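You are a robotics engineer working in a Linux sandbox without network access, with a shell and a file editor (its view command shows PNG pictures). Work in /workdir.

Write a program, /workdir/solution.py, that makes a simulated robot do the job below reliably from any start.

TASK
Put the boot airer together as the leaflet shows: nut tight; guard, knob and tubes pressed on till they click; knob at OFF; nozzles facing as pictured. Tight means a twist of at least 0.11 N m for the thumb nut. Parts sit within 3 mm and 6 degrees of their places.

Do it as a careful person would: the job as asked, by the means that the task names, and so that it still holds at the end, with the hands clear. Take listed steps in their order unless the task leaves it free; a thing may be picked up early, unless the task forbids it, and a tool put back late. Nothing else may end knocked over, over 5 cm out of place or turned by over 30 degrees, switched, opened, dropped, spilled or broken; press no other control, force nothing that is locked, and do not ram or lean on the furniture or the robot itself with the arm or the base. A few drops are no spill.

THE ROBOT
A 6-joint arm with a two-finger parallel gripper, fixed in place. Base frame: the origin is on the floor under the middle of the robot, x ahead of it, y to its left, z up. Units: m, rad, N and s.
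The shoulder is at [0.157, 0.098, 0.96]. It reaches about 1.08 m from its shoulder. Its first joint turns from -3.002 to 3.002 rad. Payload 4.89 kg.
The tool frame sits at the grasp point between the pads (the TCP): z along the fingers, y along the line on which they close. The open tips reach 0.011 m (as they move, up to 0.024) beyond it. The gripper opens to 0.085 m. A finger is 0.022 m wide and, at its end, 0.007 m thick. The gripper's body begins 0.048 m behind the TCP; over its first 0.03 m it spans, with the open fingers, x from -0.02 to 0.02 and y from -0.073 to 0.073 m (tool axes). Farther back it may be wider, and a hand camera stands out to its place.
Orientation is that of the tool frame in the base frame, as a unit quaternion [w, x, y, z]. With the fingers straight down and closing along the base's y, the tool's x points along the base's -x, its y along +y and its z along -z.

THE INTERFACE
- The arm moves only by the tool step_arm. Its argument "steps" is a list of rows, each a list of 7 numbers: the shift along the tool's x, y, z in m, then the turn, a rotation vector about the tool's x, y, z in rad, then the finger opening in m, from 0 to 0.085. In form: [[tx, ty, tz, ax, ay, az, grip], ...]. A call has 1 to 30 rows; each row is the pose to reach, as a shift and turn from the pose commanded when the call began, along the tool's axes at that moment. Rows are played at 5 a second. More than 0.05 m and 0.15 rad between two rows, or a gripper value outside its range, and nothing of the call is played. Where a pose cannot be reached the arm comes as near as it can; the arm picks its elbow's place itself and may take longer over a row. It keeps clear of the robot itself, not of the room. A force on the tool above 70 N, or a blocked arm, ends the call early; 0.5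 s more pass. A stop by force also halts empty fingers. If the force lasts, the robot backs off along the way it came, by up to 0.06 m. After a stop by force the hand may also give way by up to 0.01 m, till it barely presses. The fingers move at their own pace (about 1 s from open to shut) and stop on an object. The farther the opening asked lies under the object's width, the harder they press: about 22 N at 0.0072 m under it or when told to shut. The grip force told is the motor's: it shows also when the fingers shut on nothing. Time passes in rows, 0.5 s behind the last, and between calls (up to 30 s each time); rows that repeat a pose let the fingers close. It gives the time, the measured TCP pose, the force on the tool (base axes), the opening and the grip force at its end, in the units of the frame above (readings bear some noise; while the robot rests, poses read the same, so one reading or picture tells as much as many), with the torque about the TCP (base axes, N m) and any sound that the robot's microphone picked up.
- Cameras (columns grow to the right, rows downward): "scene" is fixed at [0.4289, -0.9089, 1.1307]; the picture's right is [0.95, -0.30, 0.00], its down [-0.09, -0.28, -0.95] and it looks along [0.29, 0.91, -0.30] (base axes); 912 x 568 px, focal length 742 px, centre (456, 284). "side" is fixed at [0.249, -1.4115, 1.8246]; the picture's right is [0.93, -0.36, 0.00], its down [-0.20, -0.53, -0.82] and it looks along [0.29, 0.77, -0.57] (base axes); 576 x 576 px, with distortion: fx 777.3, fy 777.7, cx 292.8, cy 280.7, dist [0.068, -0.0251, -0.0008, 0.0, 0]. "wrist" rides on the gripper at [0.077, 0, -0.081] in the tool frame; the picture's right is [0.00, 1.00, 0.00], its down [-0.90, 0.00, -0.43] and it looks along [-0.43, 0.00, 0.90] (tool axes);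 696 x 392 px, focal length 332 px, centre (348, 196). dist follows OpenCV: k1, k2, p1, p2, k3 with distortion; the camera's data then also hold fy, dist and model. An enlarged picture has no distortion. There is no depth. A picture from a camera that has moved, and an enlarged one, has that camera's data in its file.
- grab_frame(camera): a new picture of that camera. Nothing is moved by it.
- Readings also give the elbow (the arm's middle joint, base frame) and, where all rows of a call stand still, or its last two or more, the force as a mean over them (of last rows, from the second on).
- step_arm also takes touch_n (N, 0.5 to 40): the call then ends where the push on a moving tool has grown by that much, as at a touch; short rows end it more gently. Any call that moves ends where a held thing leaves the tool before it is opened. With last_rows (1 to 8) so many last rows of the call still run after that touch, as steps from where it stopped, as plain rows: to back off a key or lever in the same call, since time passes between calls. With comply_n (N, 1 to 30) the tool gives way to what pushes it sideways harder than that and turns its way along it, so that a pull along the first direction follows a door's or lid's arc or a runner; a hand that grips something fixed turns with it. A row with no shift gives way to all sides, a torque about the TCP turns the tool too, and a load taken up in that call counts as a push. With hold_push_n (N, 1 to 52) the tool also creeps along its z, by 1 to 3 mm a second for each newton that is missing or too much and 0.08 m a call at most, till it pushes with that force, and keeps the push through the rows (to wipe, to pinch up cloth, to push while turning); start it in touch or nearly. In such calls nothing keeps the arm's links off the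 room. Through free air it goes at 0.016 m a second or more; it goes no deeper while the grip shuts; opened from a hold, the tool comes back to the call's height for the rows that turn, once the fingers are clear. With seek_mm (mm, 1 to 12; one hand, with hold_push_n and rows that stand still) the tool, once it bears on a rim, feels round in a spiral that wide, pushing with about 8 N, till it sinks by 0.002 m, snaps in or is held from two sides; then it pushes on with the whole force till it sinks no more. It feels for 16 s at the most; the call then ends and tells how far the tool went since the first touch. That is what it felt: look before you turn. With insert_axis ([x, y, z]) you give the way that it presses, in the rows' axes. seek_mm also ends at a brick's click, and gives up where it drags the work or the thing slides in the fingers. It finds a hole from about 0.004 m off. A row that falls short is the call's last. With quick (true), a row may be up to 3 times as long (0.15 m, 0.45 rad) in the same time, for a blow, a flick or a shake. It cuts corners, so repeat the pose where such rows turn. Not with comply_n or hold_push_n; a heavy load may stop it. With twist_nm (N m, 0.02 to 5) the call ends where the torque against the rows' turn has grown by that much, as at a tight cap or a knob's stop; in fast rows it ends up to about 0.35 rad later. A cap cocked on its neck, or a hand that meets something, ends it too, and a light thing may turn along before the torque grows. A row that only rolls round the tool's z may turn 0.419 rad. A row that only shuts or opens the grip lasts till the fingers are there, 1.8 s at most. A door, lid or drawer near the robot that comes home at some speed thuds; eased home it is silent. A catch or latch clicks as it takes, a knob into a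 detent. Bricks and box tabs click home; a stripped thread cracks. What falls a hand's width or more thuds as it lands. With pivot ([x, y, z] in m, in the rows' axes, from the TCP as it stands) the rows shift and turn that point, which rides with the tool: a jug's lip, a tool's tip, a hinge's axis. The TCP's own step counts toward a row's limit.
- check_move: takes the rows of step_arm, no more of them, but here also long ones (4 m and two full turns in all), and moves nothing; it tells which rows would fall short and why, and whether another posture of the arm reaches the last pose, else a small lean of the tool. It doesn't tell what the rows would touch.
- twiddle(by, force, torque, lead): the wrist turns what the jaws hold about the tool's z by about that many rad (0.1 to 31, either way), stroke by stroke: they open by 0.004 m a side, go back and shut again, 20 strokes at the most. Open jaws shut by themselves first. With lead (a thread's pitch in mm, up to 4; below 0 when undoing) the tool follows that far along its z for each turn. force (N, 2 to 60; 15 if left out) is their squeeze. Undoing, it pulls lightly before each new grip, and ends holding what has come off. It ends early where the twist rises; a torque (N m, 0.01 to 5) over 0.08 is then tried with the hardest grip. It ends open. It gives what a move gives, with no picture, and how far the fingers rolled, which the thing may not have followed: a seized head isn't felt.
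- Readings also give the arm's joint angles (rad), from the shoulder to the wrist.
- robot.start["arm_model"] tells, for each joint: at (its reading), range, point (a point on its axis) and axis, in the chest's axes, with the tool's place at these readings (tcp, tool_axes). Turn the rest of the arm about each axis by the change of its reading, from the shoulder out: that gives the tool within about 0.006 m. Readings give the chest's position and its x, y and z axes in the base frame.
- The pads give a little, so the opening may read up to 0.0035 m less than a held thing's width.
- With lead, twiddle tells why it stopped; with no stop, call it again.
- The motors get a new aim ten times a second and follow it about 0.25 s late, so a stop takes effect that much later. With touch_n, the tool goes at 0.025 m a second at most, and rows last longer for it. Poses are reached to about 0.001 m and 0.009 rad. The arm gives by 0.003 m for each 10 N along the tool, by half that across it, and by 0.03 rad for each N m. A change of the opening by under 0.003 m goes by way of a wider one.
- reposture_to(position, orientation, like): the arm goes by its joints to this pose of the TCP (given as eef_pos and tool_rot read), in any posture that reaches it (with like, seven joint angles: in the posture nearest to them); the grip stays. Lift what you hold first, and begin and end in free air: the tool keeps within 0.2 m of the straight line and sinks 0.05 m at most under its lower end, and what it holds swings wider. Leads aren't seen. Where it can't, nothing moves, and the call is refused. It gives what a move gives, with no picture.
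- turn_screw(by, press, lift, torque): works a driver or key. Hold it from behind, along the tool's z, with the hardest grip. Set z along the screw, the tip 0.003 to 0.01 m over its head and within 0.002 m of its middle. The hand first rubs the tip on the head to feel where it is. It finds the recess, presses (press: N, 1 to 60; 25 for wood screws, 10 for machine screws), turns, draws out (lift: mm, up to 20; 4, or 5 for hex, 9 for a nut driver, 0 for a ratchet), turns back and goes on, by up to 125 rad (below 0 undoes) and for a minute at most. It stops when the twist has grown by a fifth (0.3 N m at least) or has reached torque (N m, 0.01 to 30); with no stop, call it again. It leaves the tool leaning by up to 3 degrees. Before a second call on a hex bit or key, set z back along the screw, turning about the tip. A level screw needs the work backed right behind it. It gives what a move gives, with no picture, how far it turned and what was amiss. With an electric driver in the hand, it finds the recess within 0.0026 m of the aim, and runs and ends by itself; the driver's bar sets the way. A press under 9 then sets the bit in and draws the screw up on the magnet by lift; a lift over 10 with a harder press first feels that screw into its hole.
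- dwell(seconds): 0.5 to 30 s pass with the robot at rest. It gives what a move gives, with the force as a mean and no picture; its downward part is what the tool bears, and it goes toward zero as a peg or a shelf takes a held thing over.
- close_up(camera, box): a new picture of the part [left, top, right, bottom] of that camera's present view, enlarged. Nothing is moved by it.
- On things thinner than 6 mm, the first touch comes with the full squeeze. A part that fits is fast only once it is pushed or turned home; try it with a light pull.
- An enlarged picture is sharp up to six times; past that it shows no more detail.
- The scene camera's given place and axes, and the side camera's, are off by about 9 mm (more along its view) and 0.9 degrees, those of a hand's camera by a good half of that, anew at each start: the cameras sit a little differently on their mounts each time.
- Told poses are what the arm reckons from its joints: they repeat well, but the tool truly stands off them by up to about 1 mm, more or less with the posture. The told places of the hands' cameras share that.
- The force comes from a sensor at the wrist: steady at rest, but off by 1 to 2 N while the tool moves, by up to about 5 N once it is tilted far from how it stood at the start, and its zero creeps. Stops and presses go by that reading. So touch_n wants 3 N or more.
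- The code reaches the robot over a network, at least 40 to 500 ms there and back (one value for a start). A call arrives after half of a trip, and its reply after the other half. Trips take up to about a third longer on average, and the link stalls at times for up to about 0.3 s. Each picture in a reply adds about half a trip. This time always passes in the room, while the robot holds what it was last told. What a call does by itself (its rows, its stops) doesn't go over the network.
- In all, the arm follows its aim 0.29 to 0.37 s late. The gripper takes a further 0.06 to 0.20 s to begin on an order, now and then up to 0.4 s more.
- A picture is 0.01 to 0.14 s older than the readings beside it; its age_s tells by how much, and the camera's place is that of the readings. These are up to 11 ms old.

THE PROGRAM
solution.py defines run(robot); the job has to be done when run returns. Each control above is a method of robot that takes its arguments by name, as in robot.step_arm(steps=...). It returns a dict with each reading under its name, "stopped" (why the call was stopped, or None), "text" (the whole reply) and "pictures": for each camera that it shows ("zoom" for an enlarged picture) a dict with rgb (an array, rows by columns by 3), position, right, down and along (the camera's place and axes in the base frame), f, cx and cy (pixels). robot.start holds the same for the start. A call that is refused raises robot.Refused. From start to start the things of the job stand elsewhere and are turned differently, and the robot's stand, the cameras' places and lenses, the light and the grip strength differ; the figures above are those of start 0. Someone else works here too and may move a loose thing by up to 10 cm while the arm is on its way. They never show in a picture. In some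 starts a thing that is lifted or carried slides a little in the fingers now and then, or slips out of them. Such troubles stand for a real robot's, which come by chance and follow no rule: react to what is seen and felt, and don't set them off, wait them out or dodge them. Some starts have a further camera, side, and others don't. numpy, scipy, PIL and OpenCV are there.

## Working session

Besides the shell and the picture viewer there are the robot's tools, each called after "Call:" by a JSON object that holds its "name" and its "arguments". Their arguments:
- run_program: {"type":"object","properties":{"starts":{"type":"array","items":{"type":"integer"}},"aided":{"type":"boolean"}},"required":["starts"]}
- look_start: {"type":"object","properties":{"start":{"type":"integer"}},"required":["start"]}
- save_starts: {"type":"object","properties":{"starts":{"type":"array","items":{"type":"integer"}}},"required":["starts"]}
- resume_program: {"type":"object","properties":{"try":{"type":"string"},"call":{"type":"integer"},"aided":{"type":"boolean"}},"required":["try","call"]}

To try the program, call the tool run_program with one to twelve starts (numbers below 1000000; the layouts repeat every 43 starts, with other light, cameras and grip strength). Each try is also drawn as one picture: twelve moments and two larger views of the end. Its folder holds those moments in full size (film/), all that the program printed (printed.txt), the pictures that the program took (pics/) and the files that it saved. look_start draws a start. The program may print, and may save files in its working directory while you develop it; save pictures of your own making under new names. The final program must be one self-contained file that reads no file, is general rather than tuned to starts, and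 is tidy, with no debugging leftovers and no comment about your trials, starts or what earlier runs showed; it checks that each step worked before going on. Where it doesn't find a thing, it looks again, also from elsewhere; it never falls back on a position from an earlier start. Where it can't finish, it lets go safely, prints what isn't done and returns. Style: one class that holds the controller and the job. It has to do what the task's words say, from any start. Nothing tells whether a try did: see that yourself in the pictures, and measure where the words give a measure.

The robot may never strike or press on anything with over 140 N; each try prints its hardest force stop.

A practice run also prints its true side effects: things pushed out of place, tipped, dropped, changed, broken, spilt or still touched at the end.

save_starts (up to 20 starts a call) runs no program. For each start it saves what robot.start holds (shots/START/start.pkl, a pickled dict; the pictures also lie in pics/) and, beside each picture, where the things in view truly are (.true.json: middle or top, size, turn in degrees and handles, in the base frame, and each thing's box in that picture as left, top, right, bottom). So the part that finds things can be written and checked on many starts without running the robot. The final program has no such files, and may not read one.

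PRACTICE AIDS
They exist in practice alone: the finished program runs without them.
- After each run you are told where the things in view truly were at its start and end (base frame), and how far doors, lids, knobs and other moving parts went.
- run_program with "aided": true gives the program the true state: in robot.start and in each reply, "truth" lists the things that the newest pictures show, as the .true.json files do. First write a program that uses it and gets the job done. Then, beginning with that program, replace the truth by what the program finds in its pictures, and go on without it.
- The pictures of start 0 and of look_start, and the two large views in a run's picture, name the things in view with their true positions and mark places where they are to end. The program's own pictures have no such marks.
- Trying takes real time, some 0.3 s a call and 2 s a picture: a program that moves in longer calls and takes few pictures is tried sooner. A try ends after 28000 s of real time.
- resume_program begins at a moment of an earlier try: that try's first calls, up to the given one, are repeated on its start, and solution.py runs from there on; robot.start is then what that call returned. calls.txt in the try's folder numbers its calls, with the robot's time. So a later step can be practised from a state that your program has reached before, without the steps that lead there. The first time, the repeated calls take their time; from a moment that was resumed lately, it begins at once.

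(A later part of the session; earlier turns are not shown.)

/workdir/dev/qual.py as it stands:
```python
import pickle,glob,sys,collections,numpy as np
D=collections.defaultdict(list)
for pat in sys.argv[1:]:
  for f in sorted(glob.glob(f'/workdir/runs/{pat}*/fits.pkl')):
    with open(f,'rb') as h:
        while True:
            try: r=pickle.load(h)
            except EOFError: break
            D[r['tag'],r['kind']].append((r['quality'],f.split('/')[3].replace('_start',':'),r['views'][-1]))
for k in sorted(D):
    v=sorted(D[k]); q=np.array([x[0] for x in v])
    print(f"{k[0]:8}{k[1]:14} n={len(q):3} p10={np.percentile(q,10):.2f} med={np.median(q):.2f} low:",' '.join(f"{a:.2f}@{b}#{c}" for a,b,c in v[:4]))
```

Call:
{"name": "run_program", "arguments": {"starts": [31,74,117,41,22,108,75,50]}}

```text
start 31: the program ran to its end; ended at 805 s after 363 calls; force stops 0; side effects: none; picture: runs/040_start31/film.png
truly, at the start (base frame, m): heater base middle [0.795, 0.09, 0.793], turned 89.0 degrees; fan wheel middle [0.61, 0.202, 0.759], turned -82.0 degrees; air filter middle [0.651, -0.174, 0.758], turned 2.0 degrees; seal ring middle [0.563, 0.345, 0.761], turned -90.0 degrees; boot nozzle middle [0.65, 0.137, 0.779], turned -78.0 degrees; drip collar middle [0.614, 0.523, 0.748], turned 134.0 degrees; seal ring middle [0.563, -0.275, 0.761], turned -90.0 degrees; boot nozzle middle [0.832, -0.36, 0.779], turned 93.0 degrees; drip collar middle [0.779, -0.177, 0.758], turned -18.0 degrees; seal ring middle [0.563, 0.27, 0.761], turned -90.0 degrees; mitten nozzle middle [0.779, 0.435, 0.789], turned -6.0 degrees; seal ring middle [0.563, -0.2, 0.761], turned -90.0 degrees; mitten nozzle middle [0.745, -0.392, 0.789], turned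 -60.0 degrees; thumb nut middle [0.715, 0.437, 0.755], turned -158.0 degrees; fan guard middle [0.545, 0.071, 0.775], turned -142.0 degrees; timer knob middle [0.653, -0.065, 0.759], turned -7.0 degrees
truly, at the end (base frame, m): heater base middle [0.795, 0.09, 0.793], turned 89.0 degrees; fan wheel middle [0.834, 0.049, 0.819], turned -61.0 degrees; air filter middle [0.835, 0.049, 0.855], turned 1.0 degrees; seal ring middle [0.813, -0.039, 0.807], turned -92.0 degrees; boot nozzle middle [0.76, 0.153, 0.946], turned 90.0 degrees; drip collar middle [0.745, 0.152, 0.818], turned -166.0 degrees; seal ring middle [0.744, 0.029, 0.807], turned -91.0 degrees; boot nozzle middle [0.758, 0.029, 0.946], turned 89.0 degrees; drip collar middle [0.744, 0.029, 0.818], turned -15.0 degrees; seal ring middle [0.816, 0.217, 0.807], turned -91.0 degrees; mitten nozzle middle [0.813, -0.038, 0.911], turned 89.0 degrees; seal ring middle [0.746, 0.152, 0.807], turned -92.0 degrees; mitten nozzle middle [0.817, 0.218, 0.911], turned 89.0 degrees; thumb nut middle [0.834, 0.049, 0.834], turned -147.0 degrees; fan guard middle [0.834, 0.049, 0.829], turned -142.0 degrees; timer knob middle [0.842, 0.141, 0.813], turned 88.0 degrees
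The boot airer is assembled.

start 74: the program ran to its end; ended at 816 s after 411 calls; force stops 0; side effects: none; picture: runs/040_start74/film.png
truly, at the start (base frame, m): heater base middle [0.795, 0.09, 0.793], turned 89.0 degrees; fan wheel middle [0.61, 0.202, 0.759], turned -81.0 degrees; air filter middle [0.651, -0.173, 0.758], turned 2.0 degrees; seal ring middle [0.563, 0.345, 0.761], turned -90.0 degrees; boot nozzle middle [0.649, 0.137, 0.779], turned -78.0 degrees; drip collar middle [0.614, 0.523, 0.748], turned 134.0 degrees; seal ring middle [0.563, -0.275, 0.761], turned -90.0 degrees; boot nozzle middle [0.832, -0.36, 0.779], turned 93.0 degrees; drip collar middle [0.779, -0.176, 0.758], turned -18.0 degrees; seal ring middle [0.563, 0.27, 0.761], turned -90.0 degrees; mitten nozzle middle [0.779, 0.435, 0.789], turned -6.0 degrees; seal ring middle [0.563, -0.2, 0.761], turned -90.0 degrees; mitten nozzle middle [0.745, -0.392, 0.789], turned -60.0 degrees; thumb nut middle [0.715, 0.437, 0.755], turned -158.0 degrees; fan guard middle [0.545, 0.071, 0.775], turned -142.0 degrees; timer knob middle [0.653, -0.065, 0.759], turned -6.0 degrees
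truly, at the end (base frame, m): heater base middle [0.795, 0.09, 0.793], turned 89.0 degrees; fan wheel middle [0.835, 0.05, 0.819], turned -61.0 degrees; air filter middle [0.835, 0.05, 0.855], turned 2.0 degrees; seal ring middle [0.744, 0.029, 0.807], turned -90.0 degrees; boot nozzle middle [0.76, 0.153, 0.946], turned 90.0 degrees; drip collar middle [0.745, 0.153, 0.818], turned -163.0 degrees; seal ring middle [0.813, -0.037, 0.807], turned -91.0 degrees; boot nozzle middle [0.758, 0.028, 0.946], turned 89.0 degrees; drip collar middle [0.745, 0.029, 0.818], turned -13.0 degrees; seal ring middle [0.745, 0.152, 0.807], turned -91.0 degrees; mitten nozzle middle [0.814, -0.038, 0.911], turned 90.0 degrees; seal ring middle [0.817, 0.218, 0.807], turned -90.0 degrees; mitten nozzle middle [0.816, 0.218, 0.911], turned 89.0 degrees; thumb nut middle [0.834, 0.05, 0.834], turned -153.0 degrees; fan guard middle [0.834, 0.05, 0.829], turned -142.0 degrees; timer knob middle [0.841, 0.142, 0.813], turned 89.0 degrees
The boot airer is assembled.

start 117: the program ran to its end; ended at 1089 s after 491 calls; force stops 0; side effects: none; picture: runs/040_start117/film.png
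truly, at the start (base frame, m): heater base middle [0.795, 0.09, 0.793], turned 89.0 degrees; fan wheel middle [0.61, 0.202, 0.759], turned -82.0 degrees; air filter middle [0.651, -0.174, 0.758], turned 2.0 degrees; seal ring middle [0.563, 0.345, 0.761], turned -90.0 degrees; boot nozzle middle [0.65, 0.137, 0.779], turned -78.0 degrees; drip collar middle [0.614, 0.523, 0.748], turned 134.0 degrees; seal ring middle [0.563, -0.275, 0.761], turned -90.0 degrees; boot nozzle middle [0.832, -0.36, 0.779], turned 93.0 degrees; drip collar middle [0.779, -0.177, 0.758], turned -18.0 degrees; seal ring middle [0.563, 0.27, 0.761], turned -90.0 degrees; mitten nozzle middle [0.779, 0.435, 0.789], turned -6.0 degrees; seal ring middle [0.563, -0.2, 0.761], turned -90.0 degrees; mitten nozzle middle [0.745, -0.392, 0.789], turned -60.0 degrees; thumb nut middle [0.715, 0.437, 0.755], turned -158.0 degrees; fan guard middle [0.545, 0.071, 0.775], turned -142.0 degrees; timer knob middle [0.653, -0.065, 0.759], turned -7.0 degrees
truly, at the end (base frame, m): heater base middle [0.795, 0.09, 0.793], turned 89.0 degrees; fan wheel middle [0.835, 0.049, 0.819], turned -62.0 degrees; air filter middle [0.835, 0.05, 0.855], turned 2.0 degrees; seal ring middle [0.817, 0.218, 0.807], turned -91.0 degrees; boot nozzle middle [0.759, 0.152, 0.946], turned 88.0 degrees; drip collar middle [0.746, 0.153, 0.818], turned 74.0 degrees; seal ring middle [0.746, 0.153, 0.807], turned -92.0 degrees; boot nozzle middle [0.758, 0.029, 0.946], turned 89.0 degrees; drip collar middle [0.744, 0.029, 0.818], turned -16.0 degrees; seal ring middle [0.813, -0.038, 0.807], turned -89.0 degrees; mitten nozzle middle [0.814, -0.038, 0.911], turned 90.0 degrees; seal ring middle [0.744, 0.029,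 0.807], turned -95.0 degrees; mitten nozzle middle [0.816, 0.218, 0.911], turned 88.0 degrees; thumb nut middle [0.834, 0.049, 0.834], turned -171.0 degrees; fan guard middle [0.834, 0.049, 0.829], turned -146.0 degrees; timer knob middle [0.842, 0.141, 0.813], turned 90.0 degrees
Trying again: the thumb nut slipped from the fingers.
Trying again: a move ended early (stopped in row 8: the held thing left the tool; the commanded pose is now the measured one).
Trying again: the boot nozzle is not where it was.
The boot airer is assembled.

start 41: the program ran to its end; ended at 857 s after 374 calls; force stops 0; side effects: none; picture: runs/040_start41/film.png
truly, at the start (base frame, m): heater base middle [0.775, 0.085, 0.793], turned -90.0 degrees; fan wheel middle [0.624, 0.252, 0.759], turned -156.0 degrees; air filter middle [0.598, -0.032, 0.758], turned 19.0 degrees; seal ring middle [0.563, 0.395, 0.761], turned -90.0 degrees; boot nozzle middle [0.671, 0.479, 0.779], turned -95.0 degrees; drip collar middle [0.559, 0.48, 0.758], turned -61.0 degrees; seal ring middle [0.563, -0.225, 0.761], turned -90.0 degrees; boot nozzle middle [0.805, -0.308, 0.779], turned 29.0 degrees; drip collar middle [0.631, -0.398, 0.748], turned 87.0 degrees; seal ring middle [0.563, 0.32, 0.761], turned -90.0 degrees; mitten nozzle middle [0.571, 0.567, 0.779], turned 34.0 degrees; seal ring middle [0.563, -0.15, 0.761], turned -90.0 degrees; mitten nozzle middle [0.748, -0.15, 0.789], turned 179.0 degrees; thumb nut middle [0.742, 0.311, 0.755], turned 67.0 degrees; fan guard middle [0.543, 0.168, 0.775], turned -114.0 degrees; timer knob middle [0.755, -0.214, 0.759], turned 16.0 degrees
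truly, at the end (base frame, m): heater base middle [0.775, 0.085, 0.793], turned -90.0 degrees; fan wheel middle [0.736, 0.125, 0.819], turned -152.0 degrees; air filter middle [0.734, 0.125, 0.855], turned 48.0 degrees; seal ring middle [0.826, 0.023, 0.807], turned -90.0 degrees; boot nozzle middle [0.812, 0.147, 0.946], turned -90.0 degrees; drip collar middle [0.825, 0.148, 0.818], turned -90.0 degrees; seal ring middle [0.755, -0.042, 0.807], turned -90.0 degrees; boot nozzle middle [0.811, 0.023, 0.946], turned -90.0 degrees; drip collar middle [0.825, 0.023, 0.818], turned 29.0 degrees; seal ring middle [0.825, 0.146, 0.807], turned -88.0 degrees; mitten nozzle middle [0.755, -0.043, 0.911], turned -91.0 degrees; seal ring middle [0.756, 0.212, 0.807], turned -91.0 degrees; mitten nozzle middle [0.755, 0.213, 0.911], turned 90.0 degrees; thumb nut middle [0.735, 0.125, 0.834], turned 77.0 degrees; fan guard middle [0.735, 0.125, 0.829], turned -114.0 degrees; timer knob middle [0.729, 0.033, 0.813], turned -90.0 degrees
The boot airer is assembled.

start 22: the program ran to its end; ended at 904 s after 401 calls; force stops 0; side effects: none; picture: runs/040_start22/film.png
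truly, at the start (base frame, m): heater base middle [0.675, 0.023, 0.793], turned -89.0 degrees; fan wheel middle [0.529, 0.129, 0.759], turned 68.0 degrees; air filter middle [0.423, -0.143, 0.758], turned 70.0 degrees; seal ring middle [0.456, 0.328, 0.761], turned -89.0 degrees; boot nozzle middle [0.509, 0.409, 0.779], turned 17.0 degrees; drip collar middle [0.609, 0.468, 0.758], turned -45.0 degrees; seal ring middle [0.469, -0.292, 0.761], turned -89.0 degrees; boot nozzle middle [0.925, -0.28, 0.769], turned -133.0 degrees; drip collar middle [0.446, -0.43, 0.758], turned 119.0 degrees; seal ring middle [0.458, 0.253, 0.761], turned -89.0 degrees; mitten nozzle middle [0.466, 0.51, 0.779], turned -178.0 degrees; seal ring middle [0.468, -0.217, 0.761], turned -89.0 degrees; mitten nozzle middle [0.545, -0.455, 0.779], turned -127.0 degrees; thumb nut middle [0.665, 0.221, 0.755], turned -81.0 degrees; fan guard middle [0.434, 0.052, 0.775], turned 177.0 degrees; timer knob middle [0.5, -0.15, 0.759], turned -143.0 degrees
truly, at the end (base frame, m): heater base middle [0.675, 0.023, 0.793], turned -89.0 degrees; fan wheel middle [0.634, 0.062, 0.819], turned 70.0 degrees; air filter middle [0.634, 0.062, 0.855], turned 70.0 degrees; seal ring middle [0.657, -0.105, 0.807], turned -59.0 degrees; boot nozzle middle [0.71, 0.086, 0.946], turned -89.0 degrees; drip collar middle [0.726, -0.039, 0.818], turned -39.0 degrees; seal ring middle [0.726, -0.038, 0.807], turned -90.0 degrees; boot nozzle middle [0.712, -0.038, 0.946], turned -89.0 degrees; drip collar middle [0.724, 0.086, 0.818], turned 116.0 degrees; seal ring middle [0.723, 0.086, 0.807], turned -89.0 degrees; mitten nozzle middle [0.652, 0.15, 0.911], turned 92.0 degrees; seal ring middle [0.652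, 0.151, 0.807], turned -89.0 degrees; mitten nozzle middle [0.658, -0.105, 0.911], turned 91.0 degrees; fan guard middle [0.634, 0.062, 0.829], turned 177.0 degrees; timer knob middle [0.63, -0.03, 0.813], turned -89.0 degrees; long tube middle [0.723, 0.086, 0.873], turned 135.0 degrees
The boot airer is assembled.

start 108: the program ran to its end; ended at 864 s after 420 calls; force stops 0; side effects: none; picture: runs/040_start108/film.png
truly, at the start (base frame, m): heater base middle [0.675, 0.023, 0.793], turned -89.0 degrees; fan wheel middle [0.528, 0.129, 0.759], turned 68.0 degrees; air filter middle [0.423, -0.142, 0.758], turned 70.0 degrees; seal ring middle [0.456, 0.328, 0.761], turned -89.0 degrees; boot nozzle middle [0.509, 0.409, 0.779], turned 17.0 degrees; drip collar middle [0.609, 0.469, 0.758], turned -45.0 degrees; seal ring middle [0.469, -0.291, 0.761], turned -89.0 degrees; boot nozzle middle [0.925, -0.28, 0.769], turned -133.0 degrees; drip collar middle [0.446, -0.43, 0.758], turned 119.0 degrees; seal ring middle [0.458, 0.253, 0.761], turned -89.0 degrees; mitten nozzle middle [0.466, 0.51, 0.779], turned -178.0 degrees; seal ring middle [0.468, -0.216, 0.761], turned -89.0 degrees; mitten nozzle middle [0.545, -0.455, 0.779], turned -127.0 degrees; thumb nut middle [0.665, 0.221, 0.755], turned -81.0 degrees; fan guard middle [0.434, 0.052, 0.775], turned 178.0 degrees; timer knob middle [0.5, -0.15, 0.759], turned -143.0 degrees
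truly, at the end (base frame, m): heater base middle [0.675, 0.023, 0.793], turned -89.0 degrees; fan wheel middle [0.633, 0.062, 0.819], turned 75.0 degrees; air filter middle [0.634, 0.063, 0.855], turned 70.0 degrees; seal ring middle [0.657, -0.105, 0.807], turned -59.0 degrees; boot nozzle middle [0.71, 0.086, 0.946], turned -89.0 degrees; drip collar middle [0.726, -0.038, 0.818], turned -40.0 degrees; seal ring middle [0.724, 0.087, 0.807], turned -88.0 degrees; boot nozzle middle [0.712, -0.038, 0.946], turned -89.0 degrees; drip collar middle [0.723, 0.086, 0.818], turned 118.0 degrees; seal ring middle [0.726, -0.037, 0.807], turned -89.0 degrees; mitten nozzle middle [0.652, 0.15, 0.911], turned 91.0 degrees; seal ring middle [0.652, 0.151, 0.807], turned -89.0 degrees; mitten nozzle middle [0.657, -0.106, 0.911], turned 90.0 degrees; thumb nut middle [0.634, 0.062, 0.834], turned 3.0 degrees; fan guard middle [0.634, 0.062, 0.829], turned 177.0 degrees; timer knob middle [0.63, -0.03, 0.813], turned -89.0 degrees
The boot airer is assembled.

start 75: the program ran to its end; ended at 948 s after 410 calls; force stops 0; side effects: none; picture: runs/040_start75/film.png
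truly, at the start (base frame, m): heater base middle [0.768, 0.222, 0.793], turned -91.0 degrees; fan wheel middle [0.603, 0.129, 0.759], turned -163.0 degrees; air filter middle [0.52, 0.213, 0.758], turned -112.0 degrees; seal ring middle [0.563, 0.495, 0.761], turned -90.0 degrees; boot nozzle middle [0.885, 0.501, 0.769], turned -109.0 degrees; drip collar middle [0.64, 0.629, 0.758], turned -42.0 degrees; seal ring middle [0.563, -0.125, 0.761], turned -90.0 degrees; boot nozzle middle [0.91, -0.079, 0.769], turned 115.0 degrees; drip collar middle [0.725, -0.213, 0.758], turned 178.0 degrees; seal ring middle [0.563, 0.42, 0.761], turned -90.0 degrees; mitten nozzle middle [0.73, 0.624, 0.789], turned 174.0 degrees; seal ring middle [0.563, -0.05, 0.761], turned -90.0 degrees; mitten nozzle middle [0.865, -0.197, 0.789], turned -28.0 degrees; thumb nut middle [0.5, 0.017, 0.75], turned -130.0 degrees; fan guard middle [0.526, 0.328, 0.775], turned -28.0 degrees; timer knob middle [0.521, 0.106, 0.759], turned 83.0 degrees
truly, at the end (base frame, m): heater base middle [0.768, 0.222, 0.793], turned -91.0 degrees; fan wheel middle [0.729, 0.263, 0.819], turned -165.0 degrees; air filter middle [0.729, 0.263, 0.855], turned -113.0 degrees; seal ring middle [0.816, 0.16, 0.807], turned -92.0 degrees; boot nozzle middle [0.805, 0.284, 0.946], turned -91.0 degrees; drip collar middle [0.817, 0.16, 0.818], turned -48.0 degrees; seal ring middle [0.751, 0.35, 0.807], turned -92.0 degrees; boot nozzle middle [0.802, 0.16, 0.946], turned -92.0 degrees; drip collar middle [0.819, 0.282, 0.818], turned 175.0 degrees; seal ring middle [0.82, 0.283, 0.807], turned -94.0 degrees; mitten nozzle middle [0.746, 0.095, 0.911], turned -91.0 degrees; seal ring middle [0.745,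 0.095, 0.807], turned -91.0 degrees; mitten nozzle middle [0.751, 0.351, 0.911], turned 88.0 degrees; thumb nut middle [0.729, 0.263, 0.834], turned -125.0 degrees; fan guard middle [0.729, 0.263, 0.829], turned -29.0 degrees; timer knob middle [0.721, 0.171, 0.813], turned -91.0 degrees
Trying again: a move ended early (stopped in row 16: the held thing left the tool; the commanded pose is now the measured one).
The boot airer is assembled.

start 50: the program ran to its end; ended at 915 s after 421 calls; force stops 0; side effects: none; picture: runs/040_start50/film.png
truly, at the start (base frame, m): heater base middle [0.727, 0.19, 0.793], turned -90.0 degrees; fan wheel middle [0.594, 0.434, 0.759], turned 0.0 degrees; air filter middle [0.524, 0.026, 0.758], turned -99.0 degrees; seal ring middle [0.514, 0.499, 0.761], turned -90.0 degrees; boot nozzle middle [0.686, 0.413, 0.779], turned 174.0 degrees; drip collar middle [0.693, 0.622, 0.758], turned -167.0 degrees; seal ring middle [0.516, -0.121, 0.761], turned -90.0 degrees; boot nozzle middle [0.832, -0.18, 0.779], turned -28.0 degrees; drip collar middle [0.51, -0.279, 0.754], turned -4.0 degrees; seal ring middle [0.514, 0.424, 0.761], turned -90.0 degrees; mitten nozzle middle [0.577, 0.657, 0.779], turned 110.0 degrees; seal ring middle [0.516, -0.046, 0.761], turned -90.0 degrees; mitten nozzle middle [0.696, -0.066, 0.789], turned 109.0 degrees; thumb nut middle [0.466, 0.46, 0.755], turned -66.0 degrees; fan guard middle [0.566, 0.153, 0.775], turned -118.0 degrees; timer knob middle [0.672, -0.187, 0.759], turned -36.0 degrees
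truly, at the end (base frame, m): heater base middle [0.727, 0.19, 0.793], turned -90.0 degrees; fan wheel middle [0.686, 0.23, 0.819], turned 0.0 degrees; air filter middle [0.687, 0.23, 0.855], turned -99.0 degrees; seal ring middle [0.707, 0.063, 0.807], turned -60.0 degrees; boot nozzle middle [0.764, 0.129, 0.946], turned -90.0 degrees; drip collar middle [0.776, 0.253, 0.818], turned -163.0 degrees; seal ring middle [0.706, 0.319, 0.807], turned -90.0 degrees; boot nozzle middle [0.763, 0.252, 0.946], turned -89.0 degrees; drip collar middle [0.777, 0.129, 0.818], turned 81.0 degrees; seal ring middle [0.777, 0.253, 0.807], turned -90.0 degrees; mitten nozzle middle [0.708, 0.062, 0.911], turned 90.0 degrees; seal ring middle [0.777, 0.129, 0.807], turned -89.0 degrees; mitten nozzle middle [0.706, 0.318, 0.911], turned 90.0 degrees; thumb nut middle [0.687, 0.23, 0.834], turned -58.0 degrees; fan guard middle [0.687, 0.23, 0.829], turned -118.0 degrees; timer knob middle [0.681, 0.138, 0.813], turned -89.0 degrees
Trying again: a move ended early (stopped in row 11: the held thing left the tool; the commanded pose is now the measured one).
The boot airer is assembled.
```

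```bash
cd /workdir; mkdir -p dev/v9; cp dev/p[0-9]_*.py dev/v9/; grep -h -A3 "thread" runs/040_start22/log.txt | cut -c1-200; grep -h -A2 "twiddled.*torque" runs/040_start22/log.txt | cut -c1-200; for s in 31 74 117 41 22 108 75 50; do echo "$s lowers $(grep -c ' lower 5' runs/040_start$s/log.txt) seek $(grep -c seek runs/040_start$s/log.txt) pushed $(grep -c pushed runs/040_start$s/log.txt) $(grep ' board ' runs/040_start$s/log.txt | tail -1)"; done; grep -v found runs/040_start117/log.txt | grep -B5 -A2 SETBACK | cut -c1-150; python3 dev/qual.py 040 | cut -c1-200; python3 - <<'E'
import cv2
im=cv2.imread('/workdir/runs/040_start31/film.png'); cv2.imwrite('/tmp/m.png',im[600:])
E
```

```text
183 #27   thread 0.94 [0.4 0.3 0.5 | 0.6 -0.5 -0.0]
257 #27   twiddled [-40.5 40.0 108.2 | 177.2 28.9 0.7] None 18.5
320 #27   twiddled [-40.0 40.0 106.4 | 177.4 29.7 -0.2] None 15.708
344 #27     the twist at the wrist rose to the torque asked for None [0.2, -0.6, 0.4]
344 #27   twiddled [-40.9 39.7 107.2 | 35.4 -176.5 0.8] the twist at the wrist rose to the torque asked for 0.698
346 #28   seated 0.92 [0.2 -0.3 0.0 | -0.6 -0.6 -0.0]
346 #28 plan fan guard 0.0 (0, 0.0, 0, 74) ((-40, 40), 0)
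31 lowers 20 seek 0 pushed 0 48 #16 board 0.85 [19.9 55.1 -0.0 | -0.0 0.0 -179.3]
74 lowers 28 seek 0 pushed 0 46 #16 board 0.69 [19.6 55.7 -0.0 | 0.0 0.0 -179.3]
117 lowers 23 seek 1 pushed 2 50 #16 board 0.76 [19.8 55.7 -0.0 | -0.0 0.0 -179.3]
41 lowers 23 seek 0 pushed 0 54 #16 board 0.7 [-0.2 -0.1 -0.0 | -0.0 0.0 0.0]
22 lowers 21 seek 0 pushed 2 52 #16 board 0.75 [-0.6 0.6 -0.0 | 0.0 0.0 0.0]
108 lowers 29 seek 0 pushed 0 50 #16 board 0.64 [-0.6 1.0 -0.0 | -0.0 0.0 -0.0]
75 lowers 19 seek 0 pushed 0 54 #16 board 0.67 [6.6 -35.6 -0.0 | 0.0 0.0 1.2]
50 lowers 22 seek 0 pushed 0 48 #16 board 0.66 [-0.2 1.0 -0.0 | 0.0 0.0 0.0]
111 #21   inspect 0.8 [-1.3 0.8 2.1 | 1.3 1.0 0.0] [-60.5 403.3 2.1 | 1.3 1.0 0.0]
111 #21 plan thumb nut 0.0 (0, 0.0, 0, 38) ((-40, 40), 180)
112 #22   inspect 0.86 [0.6 -0.7 -0.2 | 0.2 1.1 0.0] [-59.9 402.5 -0.2 | 0.2 1.1 0.0]
119 #22   grip [0.2 0.1 -0.0 | -0.2 -0.2 0.4] 0.0232 37.0 [0.2, 0.3, 0.5]
122 #22     stopped in row 8: the held thing left the tool; the commanded pose is now the measured one None [0.0, 0.4, -0.4]
122 #22 SETBACK the thumb nut slipped from the fingers
160 #32 base 0.52 [-0.2 0.2 0.0 | 0.0 0.0 -0.0]
160 #32 plan thumb nut 0.5 (0, 15.0, 0, 38) ((-40, 40), 165)
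--
414 #43   inspect 0.74 [-0.2 -0.0 -0.9 | -0.2 0.3 0.1] [-121.4 -99.6 -0.9 | -0.3 0.1 83.3]
414 #43 plan timer knob 1.0 (0, 236.25, 0, 48) ((-46, -52), 0)
417 #44   inspect 0.77 [-0.2 -0.1 -1.1 | -0.3 0.3 -0.3] [-121.4 -99.8 -1.1 | -0.5 0.0 83.0]
423 #44   grip [-0.5 0.2 -0.0 | 0.2 0.3 -0.0] 0.0333 37.0 [-0.2, -0.3, 0.3]
428 #44     stopped in row 8: the held thing left the tool; the commanded pose is now the measured one None [0.2, 0.4, -0.6]
428 #44 SETBACK a move ended early (stopped in row 8: the held thing left the tool; the commanded pose is now the measured one)
459 #54 base 0.35 [-0.5 -0.0 0.0 | 0.0 0.0 -0.1]
459 #54 plan timer knob 1.3 (0, 258.75, 0, 48) ((-46, -52), 0)
--
938 #121   seated 0.93 [-0.3 0.2 -0.3 | -0.0 0.8 0.4]
938 #121 plan boot nozzle 5.7 (3, -90.0, 0, 75) ((50, -62), 0)
947 #122   inspect 1.0 [-1.2 0.2 -0.9 | -0.1 1.4 -0.2] [-112.1 105.4 -0.9 | -0.2 1.4 11.7]
947 #122 plan boot nozzle 5.7 (3, -90.0, 0, 75) ((50, -62), 0)
949 #123   inspect 0.49 [-0.7 -0.0 -0.9 | -0.1 1.4 0.0] [-112.1 105.4 -0.9 | -0.2 1.4 11.7]
949 #123 SETBACK the boot nozzle is not where it was
981 #133 base 0.43 [-0.1 0.1 0.0 | 0.0 0.0 -0.0]
981 #133 plan boot nozzle 12.0 (2, 90.0, 60, 75) ((50, -62), 0)
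clings  seal ring      n= 32 p10=0.05 med=0.10 low: 0.04@040:74#56 0.05@040:117#80 0.05@040:50#48 0.05@040:22#49
hold    air filter     n= 11 p10=0.72 med=0.75 low: 0.70@040:50#38 0.72@040:74#40 0.73@040:74#39 0.73@040:74#38
hold    boot nozzle    n= 35 p10=0.69 med=0.96 low: 0.66@040:117#136 0.66@040:117#137 0.67@040:117#139 0.69@040:117#140
hold    drip collar    n= 25 p10=0.77 med=0.86 low: 0.74@040:41#81 0.75@040:41#76 0.76@040:41#77 0.79@040:50#95
hold    fan guard      n=  9 p10=0.73 med=0.78 low: 0.72@040:117#40 0.73@040:31#28 0.73@040:50#30 0.75@040:117#41
hold    fan wheel      n= 10 p10=0.74 med=0.83 low: 0.69@040:117#19 0.75@040:74#20 0.76@040:74#19 0.77@040:31#19
hold    long tube      n= 22 p10=0.68 med=0.72 low: 0.65@040:41#68 0.67@040:117#104 0.68@040:75#74 0.68@040:75#75
hold    mitten nozzle  n= 25 p10=0.95 med=0.98 low: 0.94@040:74#94 0.94@040:50#108 0.95@040:117#120 0.95@040:41#90
hold    seal ring      n= 32 p10=0.78 med=0.81 low: 0.75@040:50#47 0.76@040:50#57 0.77@040:50#52 0.78@040:74#45
hold    short tube     n= 17 p10=0.67 med=0.74 low: 0.65@040:117#89 0.66@040:41#60 0.68@040:31#61 0.70@040:75#70
hold    thumb nut      n=  9 p10=0.76 med=0.80 low: 0.74@040:74#24 0.76@040:117#35 0.76@040:31#23 0.79@040:74#25
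hold    timer knob     n= 10 p10=0.82 med=0.87 low: 0.81@040:50#34 0.82@040:74#34 0.83@040:41#32 0.86@040:117#58
inspect air filter     n= 16 p10=0.77 med=0.81 low: 0.74@040:117#60 0.76@040:117#61 0.77@040:22#37 0.78@040:22#38
inspect boot nozzle    n= 43 p10=0.74 med=1.00 low: 0.49@040:117#123 0.71@040:108#17 0.73@040:22#18 0.73@040:108#19
inspect drip collar    n= 32 p10=0.81 med=0.94 low: 0.80@040:74#81 0.80@040:117#106 0.81@040:117#107 0.81@040:31#76
inspect fan guard      n= 16 p10=0.91 med=0.95 low: 0.88@040:117#38 0.91@040:50#28 0.91@040:41#26 0.92@040:117#39
inspect fan wheel      n= 16 p10=0.95 med=0.97 low: 0.95@040:74#17 0.95@040:50#17 0.95@040:31#17 0.95@040:117#17
inspect long tube      n= 33 p10=0.74 med=0.83 low: 0.66@040:117#96 0.73@040:74#72 0.74@040:74#71 0.74@040:75#77
inspect mitten nozzle  n= 34 p10=0.86 med=0.99 low: 0.66@040:50#77 0.75@040:50#76 0.78@040:41#84 0.85@040:41#85
inspect seal ring      n= 64 p10=0.95 med=0.99 low: 0.93@040:74#59 0.94@040:74#54 0.94@040:50#56 0.94@040:50#40
inspect short tube     n= 38 p10=0.75 med=0.83 low: 0.68@040:108#62 0.70@040:108#63 0.73@040:117#92 0.74@040:117#93
inspect thumb nut      n= 19 p10=0.74 med=0.87 low: 0.72@040:75#24 0.72@040:75#25 0.74@040:50#24 0.75@040:50#23
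inspect timer knob     n= 18 p10=0.75 med=0.79 low: 0.72@040:117#55 0.74@040:117#43 0.75@040:117#56 0.77@040:108#34
seated  air filter     n=  9 p10=0.87 med=0.91 low: 0.82@040:74#41 0.89@040:41#37 0.90@040:74#42 0.91@040:31#38
seated  boot nozzle    n= 16 p10=0.97 med=0.99 low: 0.96@040:50#113 0.96@040:117#143 0.97@040:31#99 0.97@040:31#95
seated  drip collar    n= 19 p10=0.80 med=0.83 low: 0.77@040:108#91 0.80@040:22#90 0.80@040:75#89 0.81@040:75#88
seated  fan guard      n=  8 p10=0.59 med=0.71 low: 0.50@040:41#29 0.63@040:108#33 0.69@040:22#32 0.70@040:50#31
seated  fan wheel      n=  8 p10=0.93 med=0.95 low: 0.93@040:74#21 0.93@040:31#20 0.94@040:50#21 0.94@040:117#20
seated  long tube      n= 16 p10=0.76 med=0.84 low: 0.73@040:117#100 0.76@040:31#71 0.77@040:74#80 0.78@040:117#105
seated  mitten nozzle  n= 16 p10=0.87 med=0.97 low: 0.76@040:41#87 0.82@040:50#105 0.91@040:22#97 0.93@040:117#121
seated  seal ring      n= 38 p10=0.88 med=0.91 low: 0.84@040:50#59 0.84@040:50#54 0.87@040:74#52 0.88@040:74#47
seated  short tube     n= 16 p10=0.85 med=0.88 low: 0.81@040:50#82 0.85@040:41#65 0.85@040:75#71 0.85@040:108#65
seated  thumb nut      n=  8 p10=0.79 med=0.88 low: 0.72@040:41#25 0.82@040:74#27 0.82@040:31#25 0.85@040:50#27
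seated  timer knob     n=  8 p10=0.89 med=0.96 low: 0.87@040:31#33 0.89@040:74#35 0.95@040:75#37 0.96@040:50#35
thread  thumb nut      n=  8 p10=0.82 med=0.89 low: 0.82@040:117#36 0.82@040:50#26 0.89@040:74#26 0.89@040:41#24
```

View /tmp/m.png

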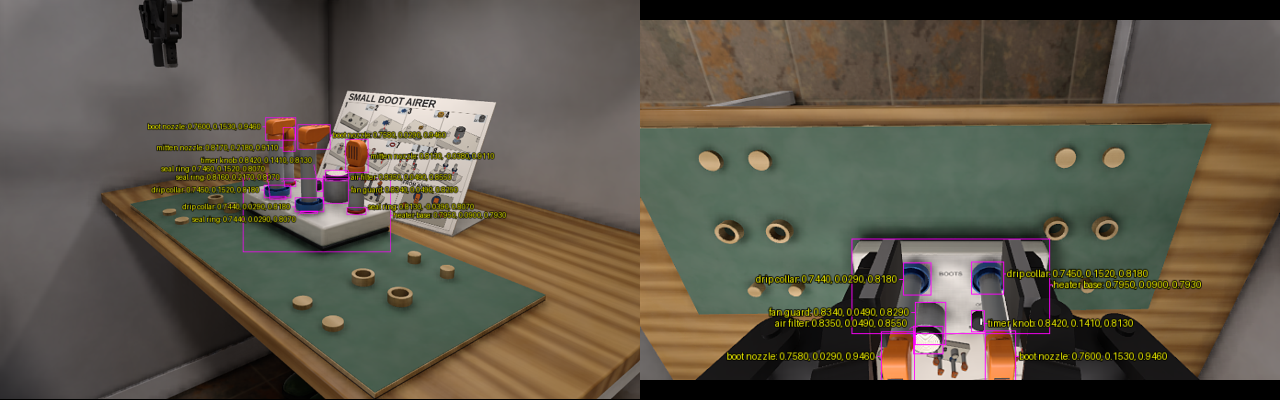

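```bash
cd /workdir && bash dev/build.sh final && wc -l solution.py && awk 'length>110' solution.py; python3 /tmp/unused.py; grep -cE "#DEV|open\(|pickle" solution.py; ls dev/hook.py; cat dev/build.sh
```

```text
1832 solution.py
1832 solution.py
unused def run
attrs never read set()
undefined set()
self undefined set()
0
#!/bin/bash
# build.sh [final]
cd /workdir
if [ "$1" = final ]; then cat dev/p[0-9]_*.py | grep -v '#DEV$' > solution.py; else cat dev/p[0-9]_*.py > solution.py; fi
python3 -m py_compile solution.py && wc -l solution.pyls: cannot access 'dev/hook.py': No such file or directory
```

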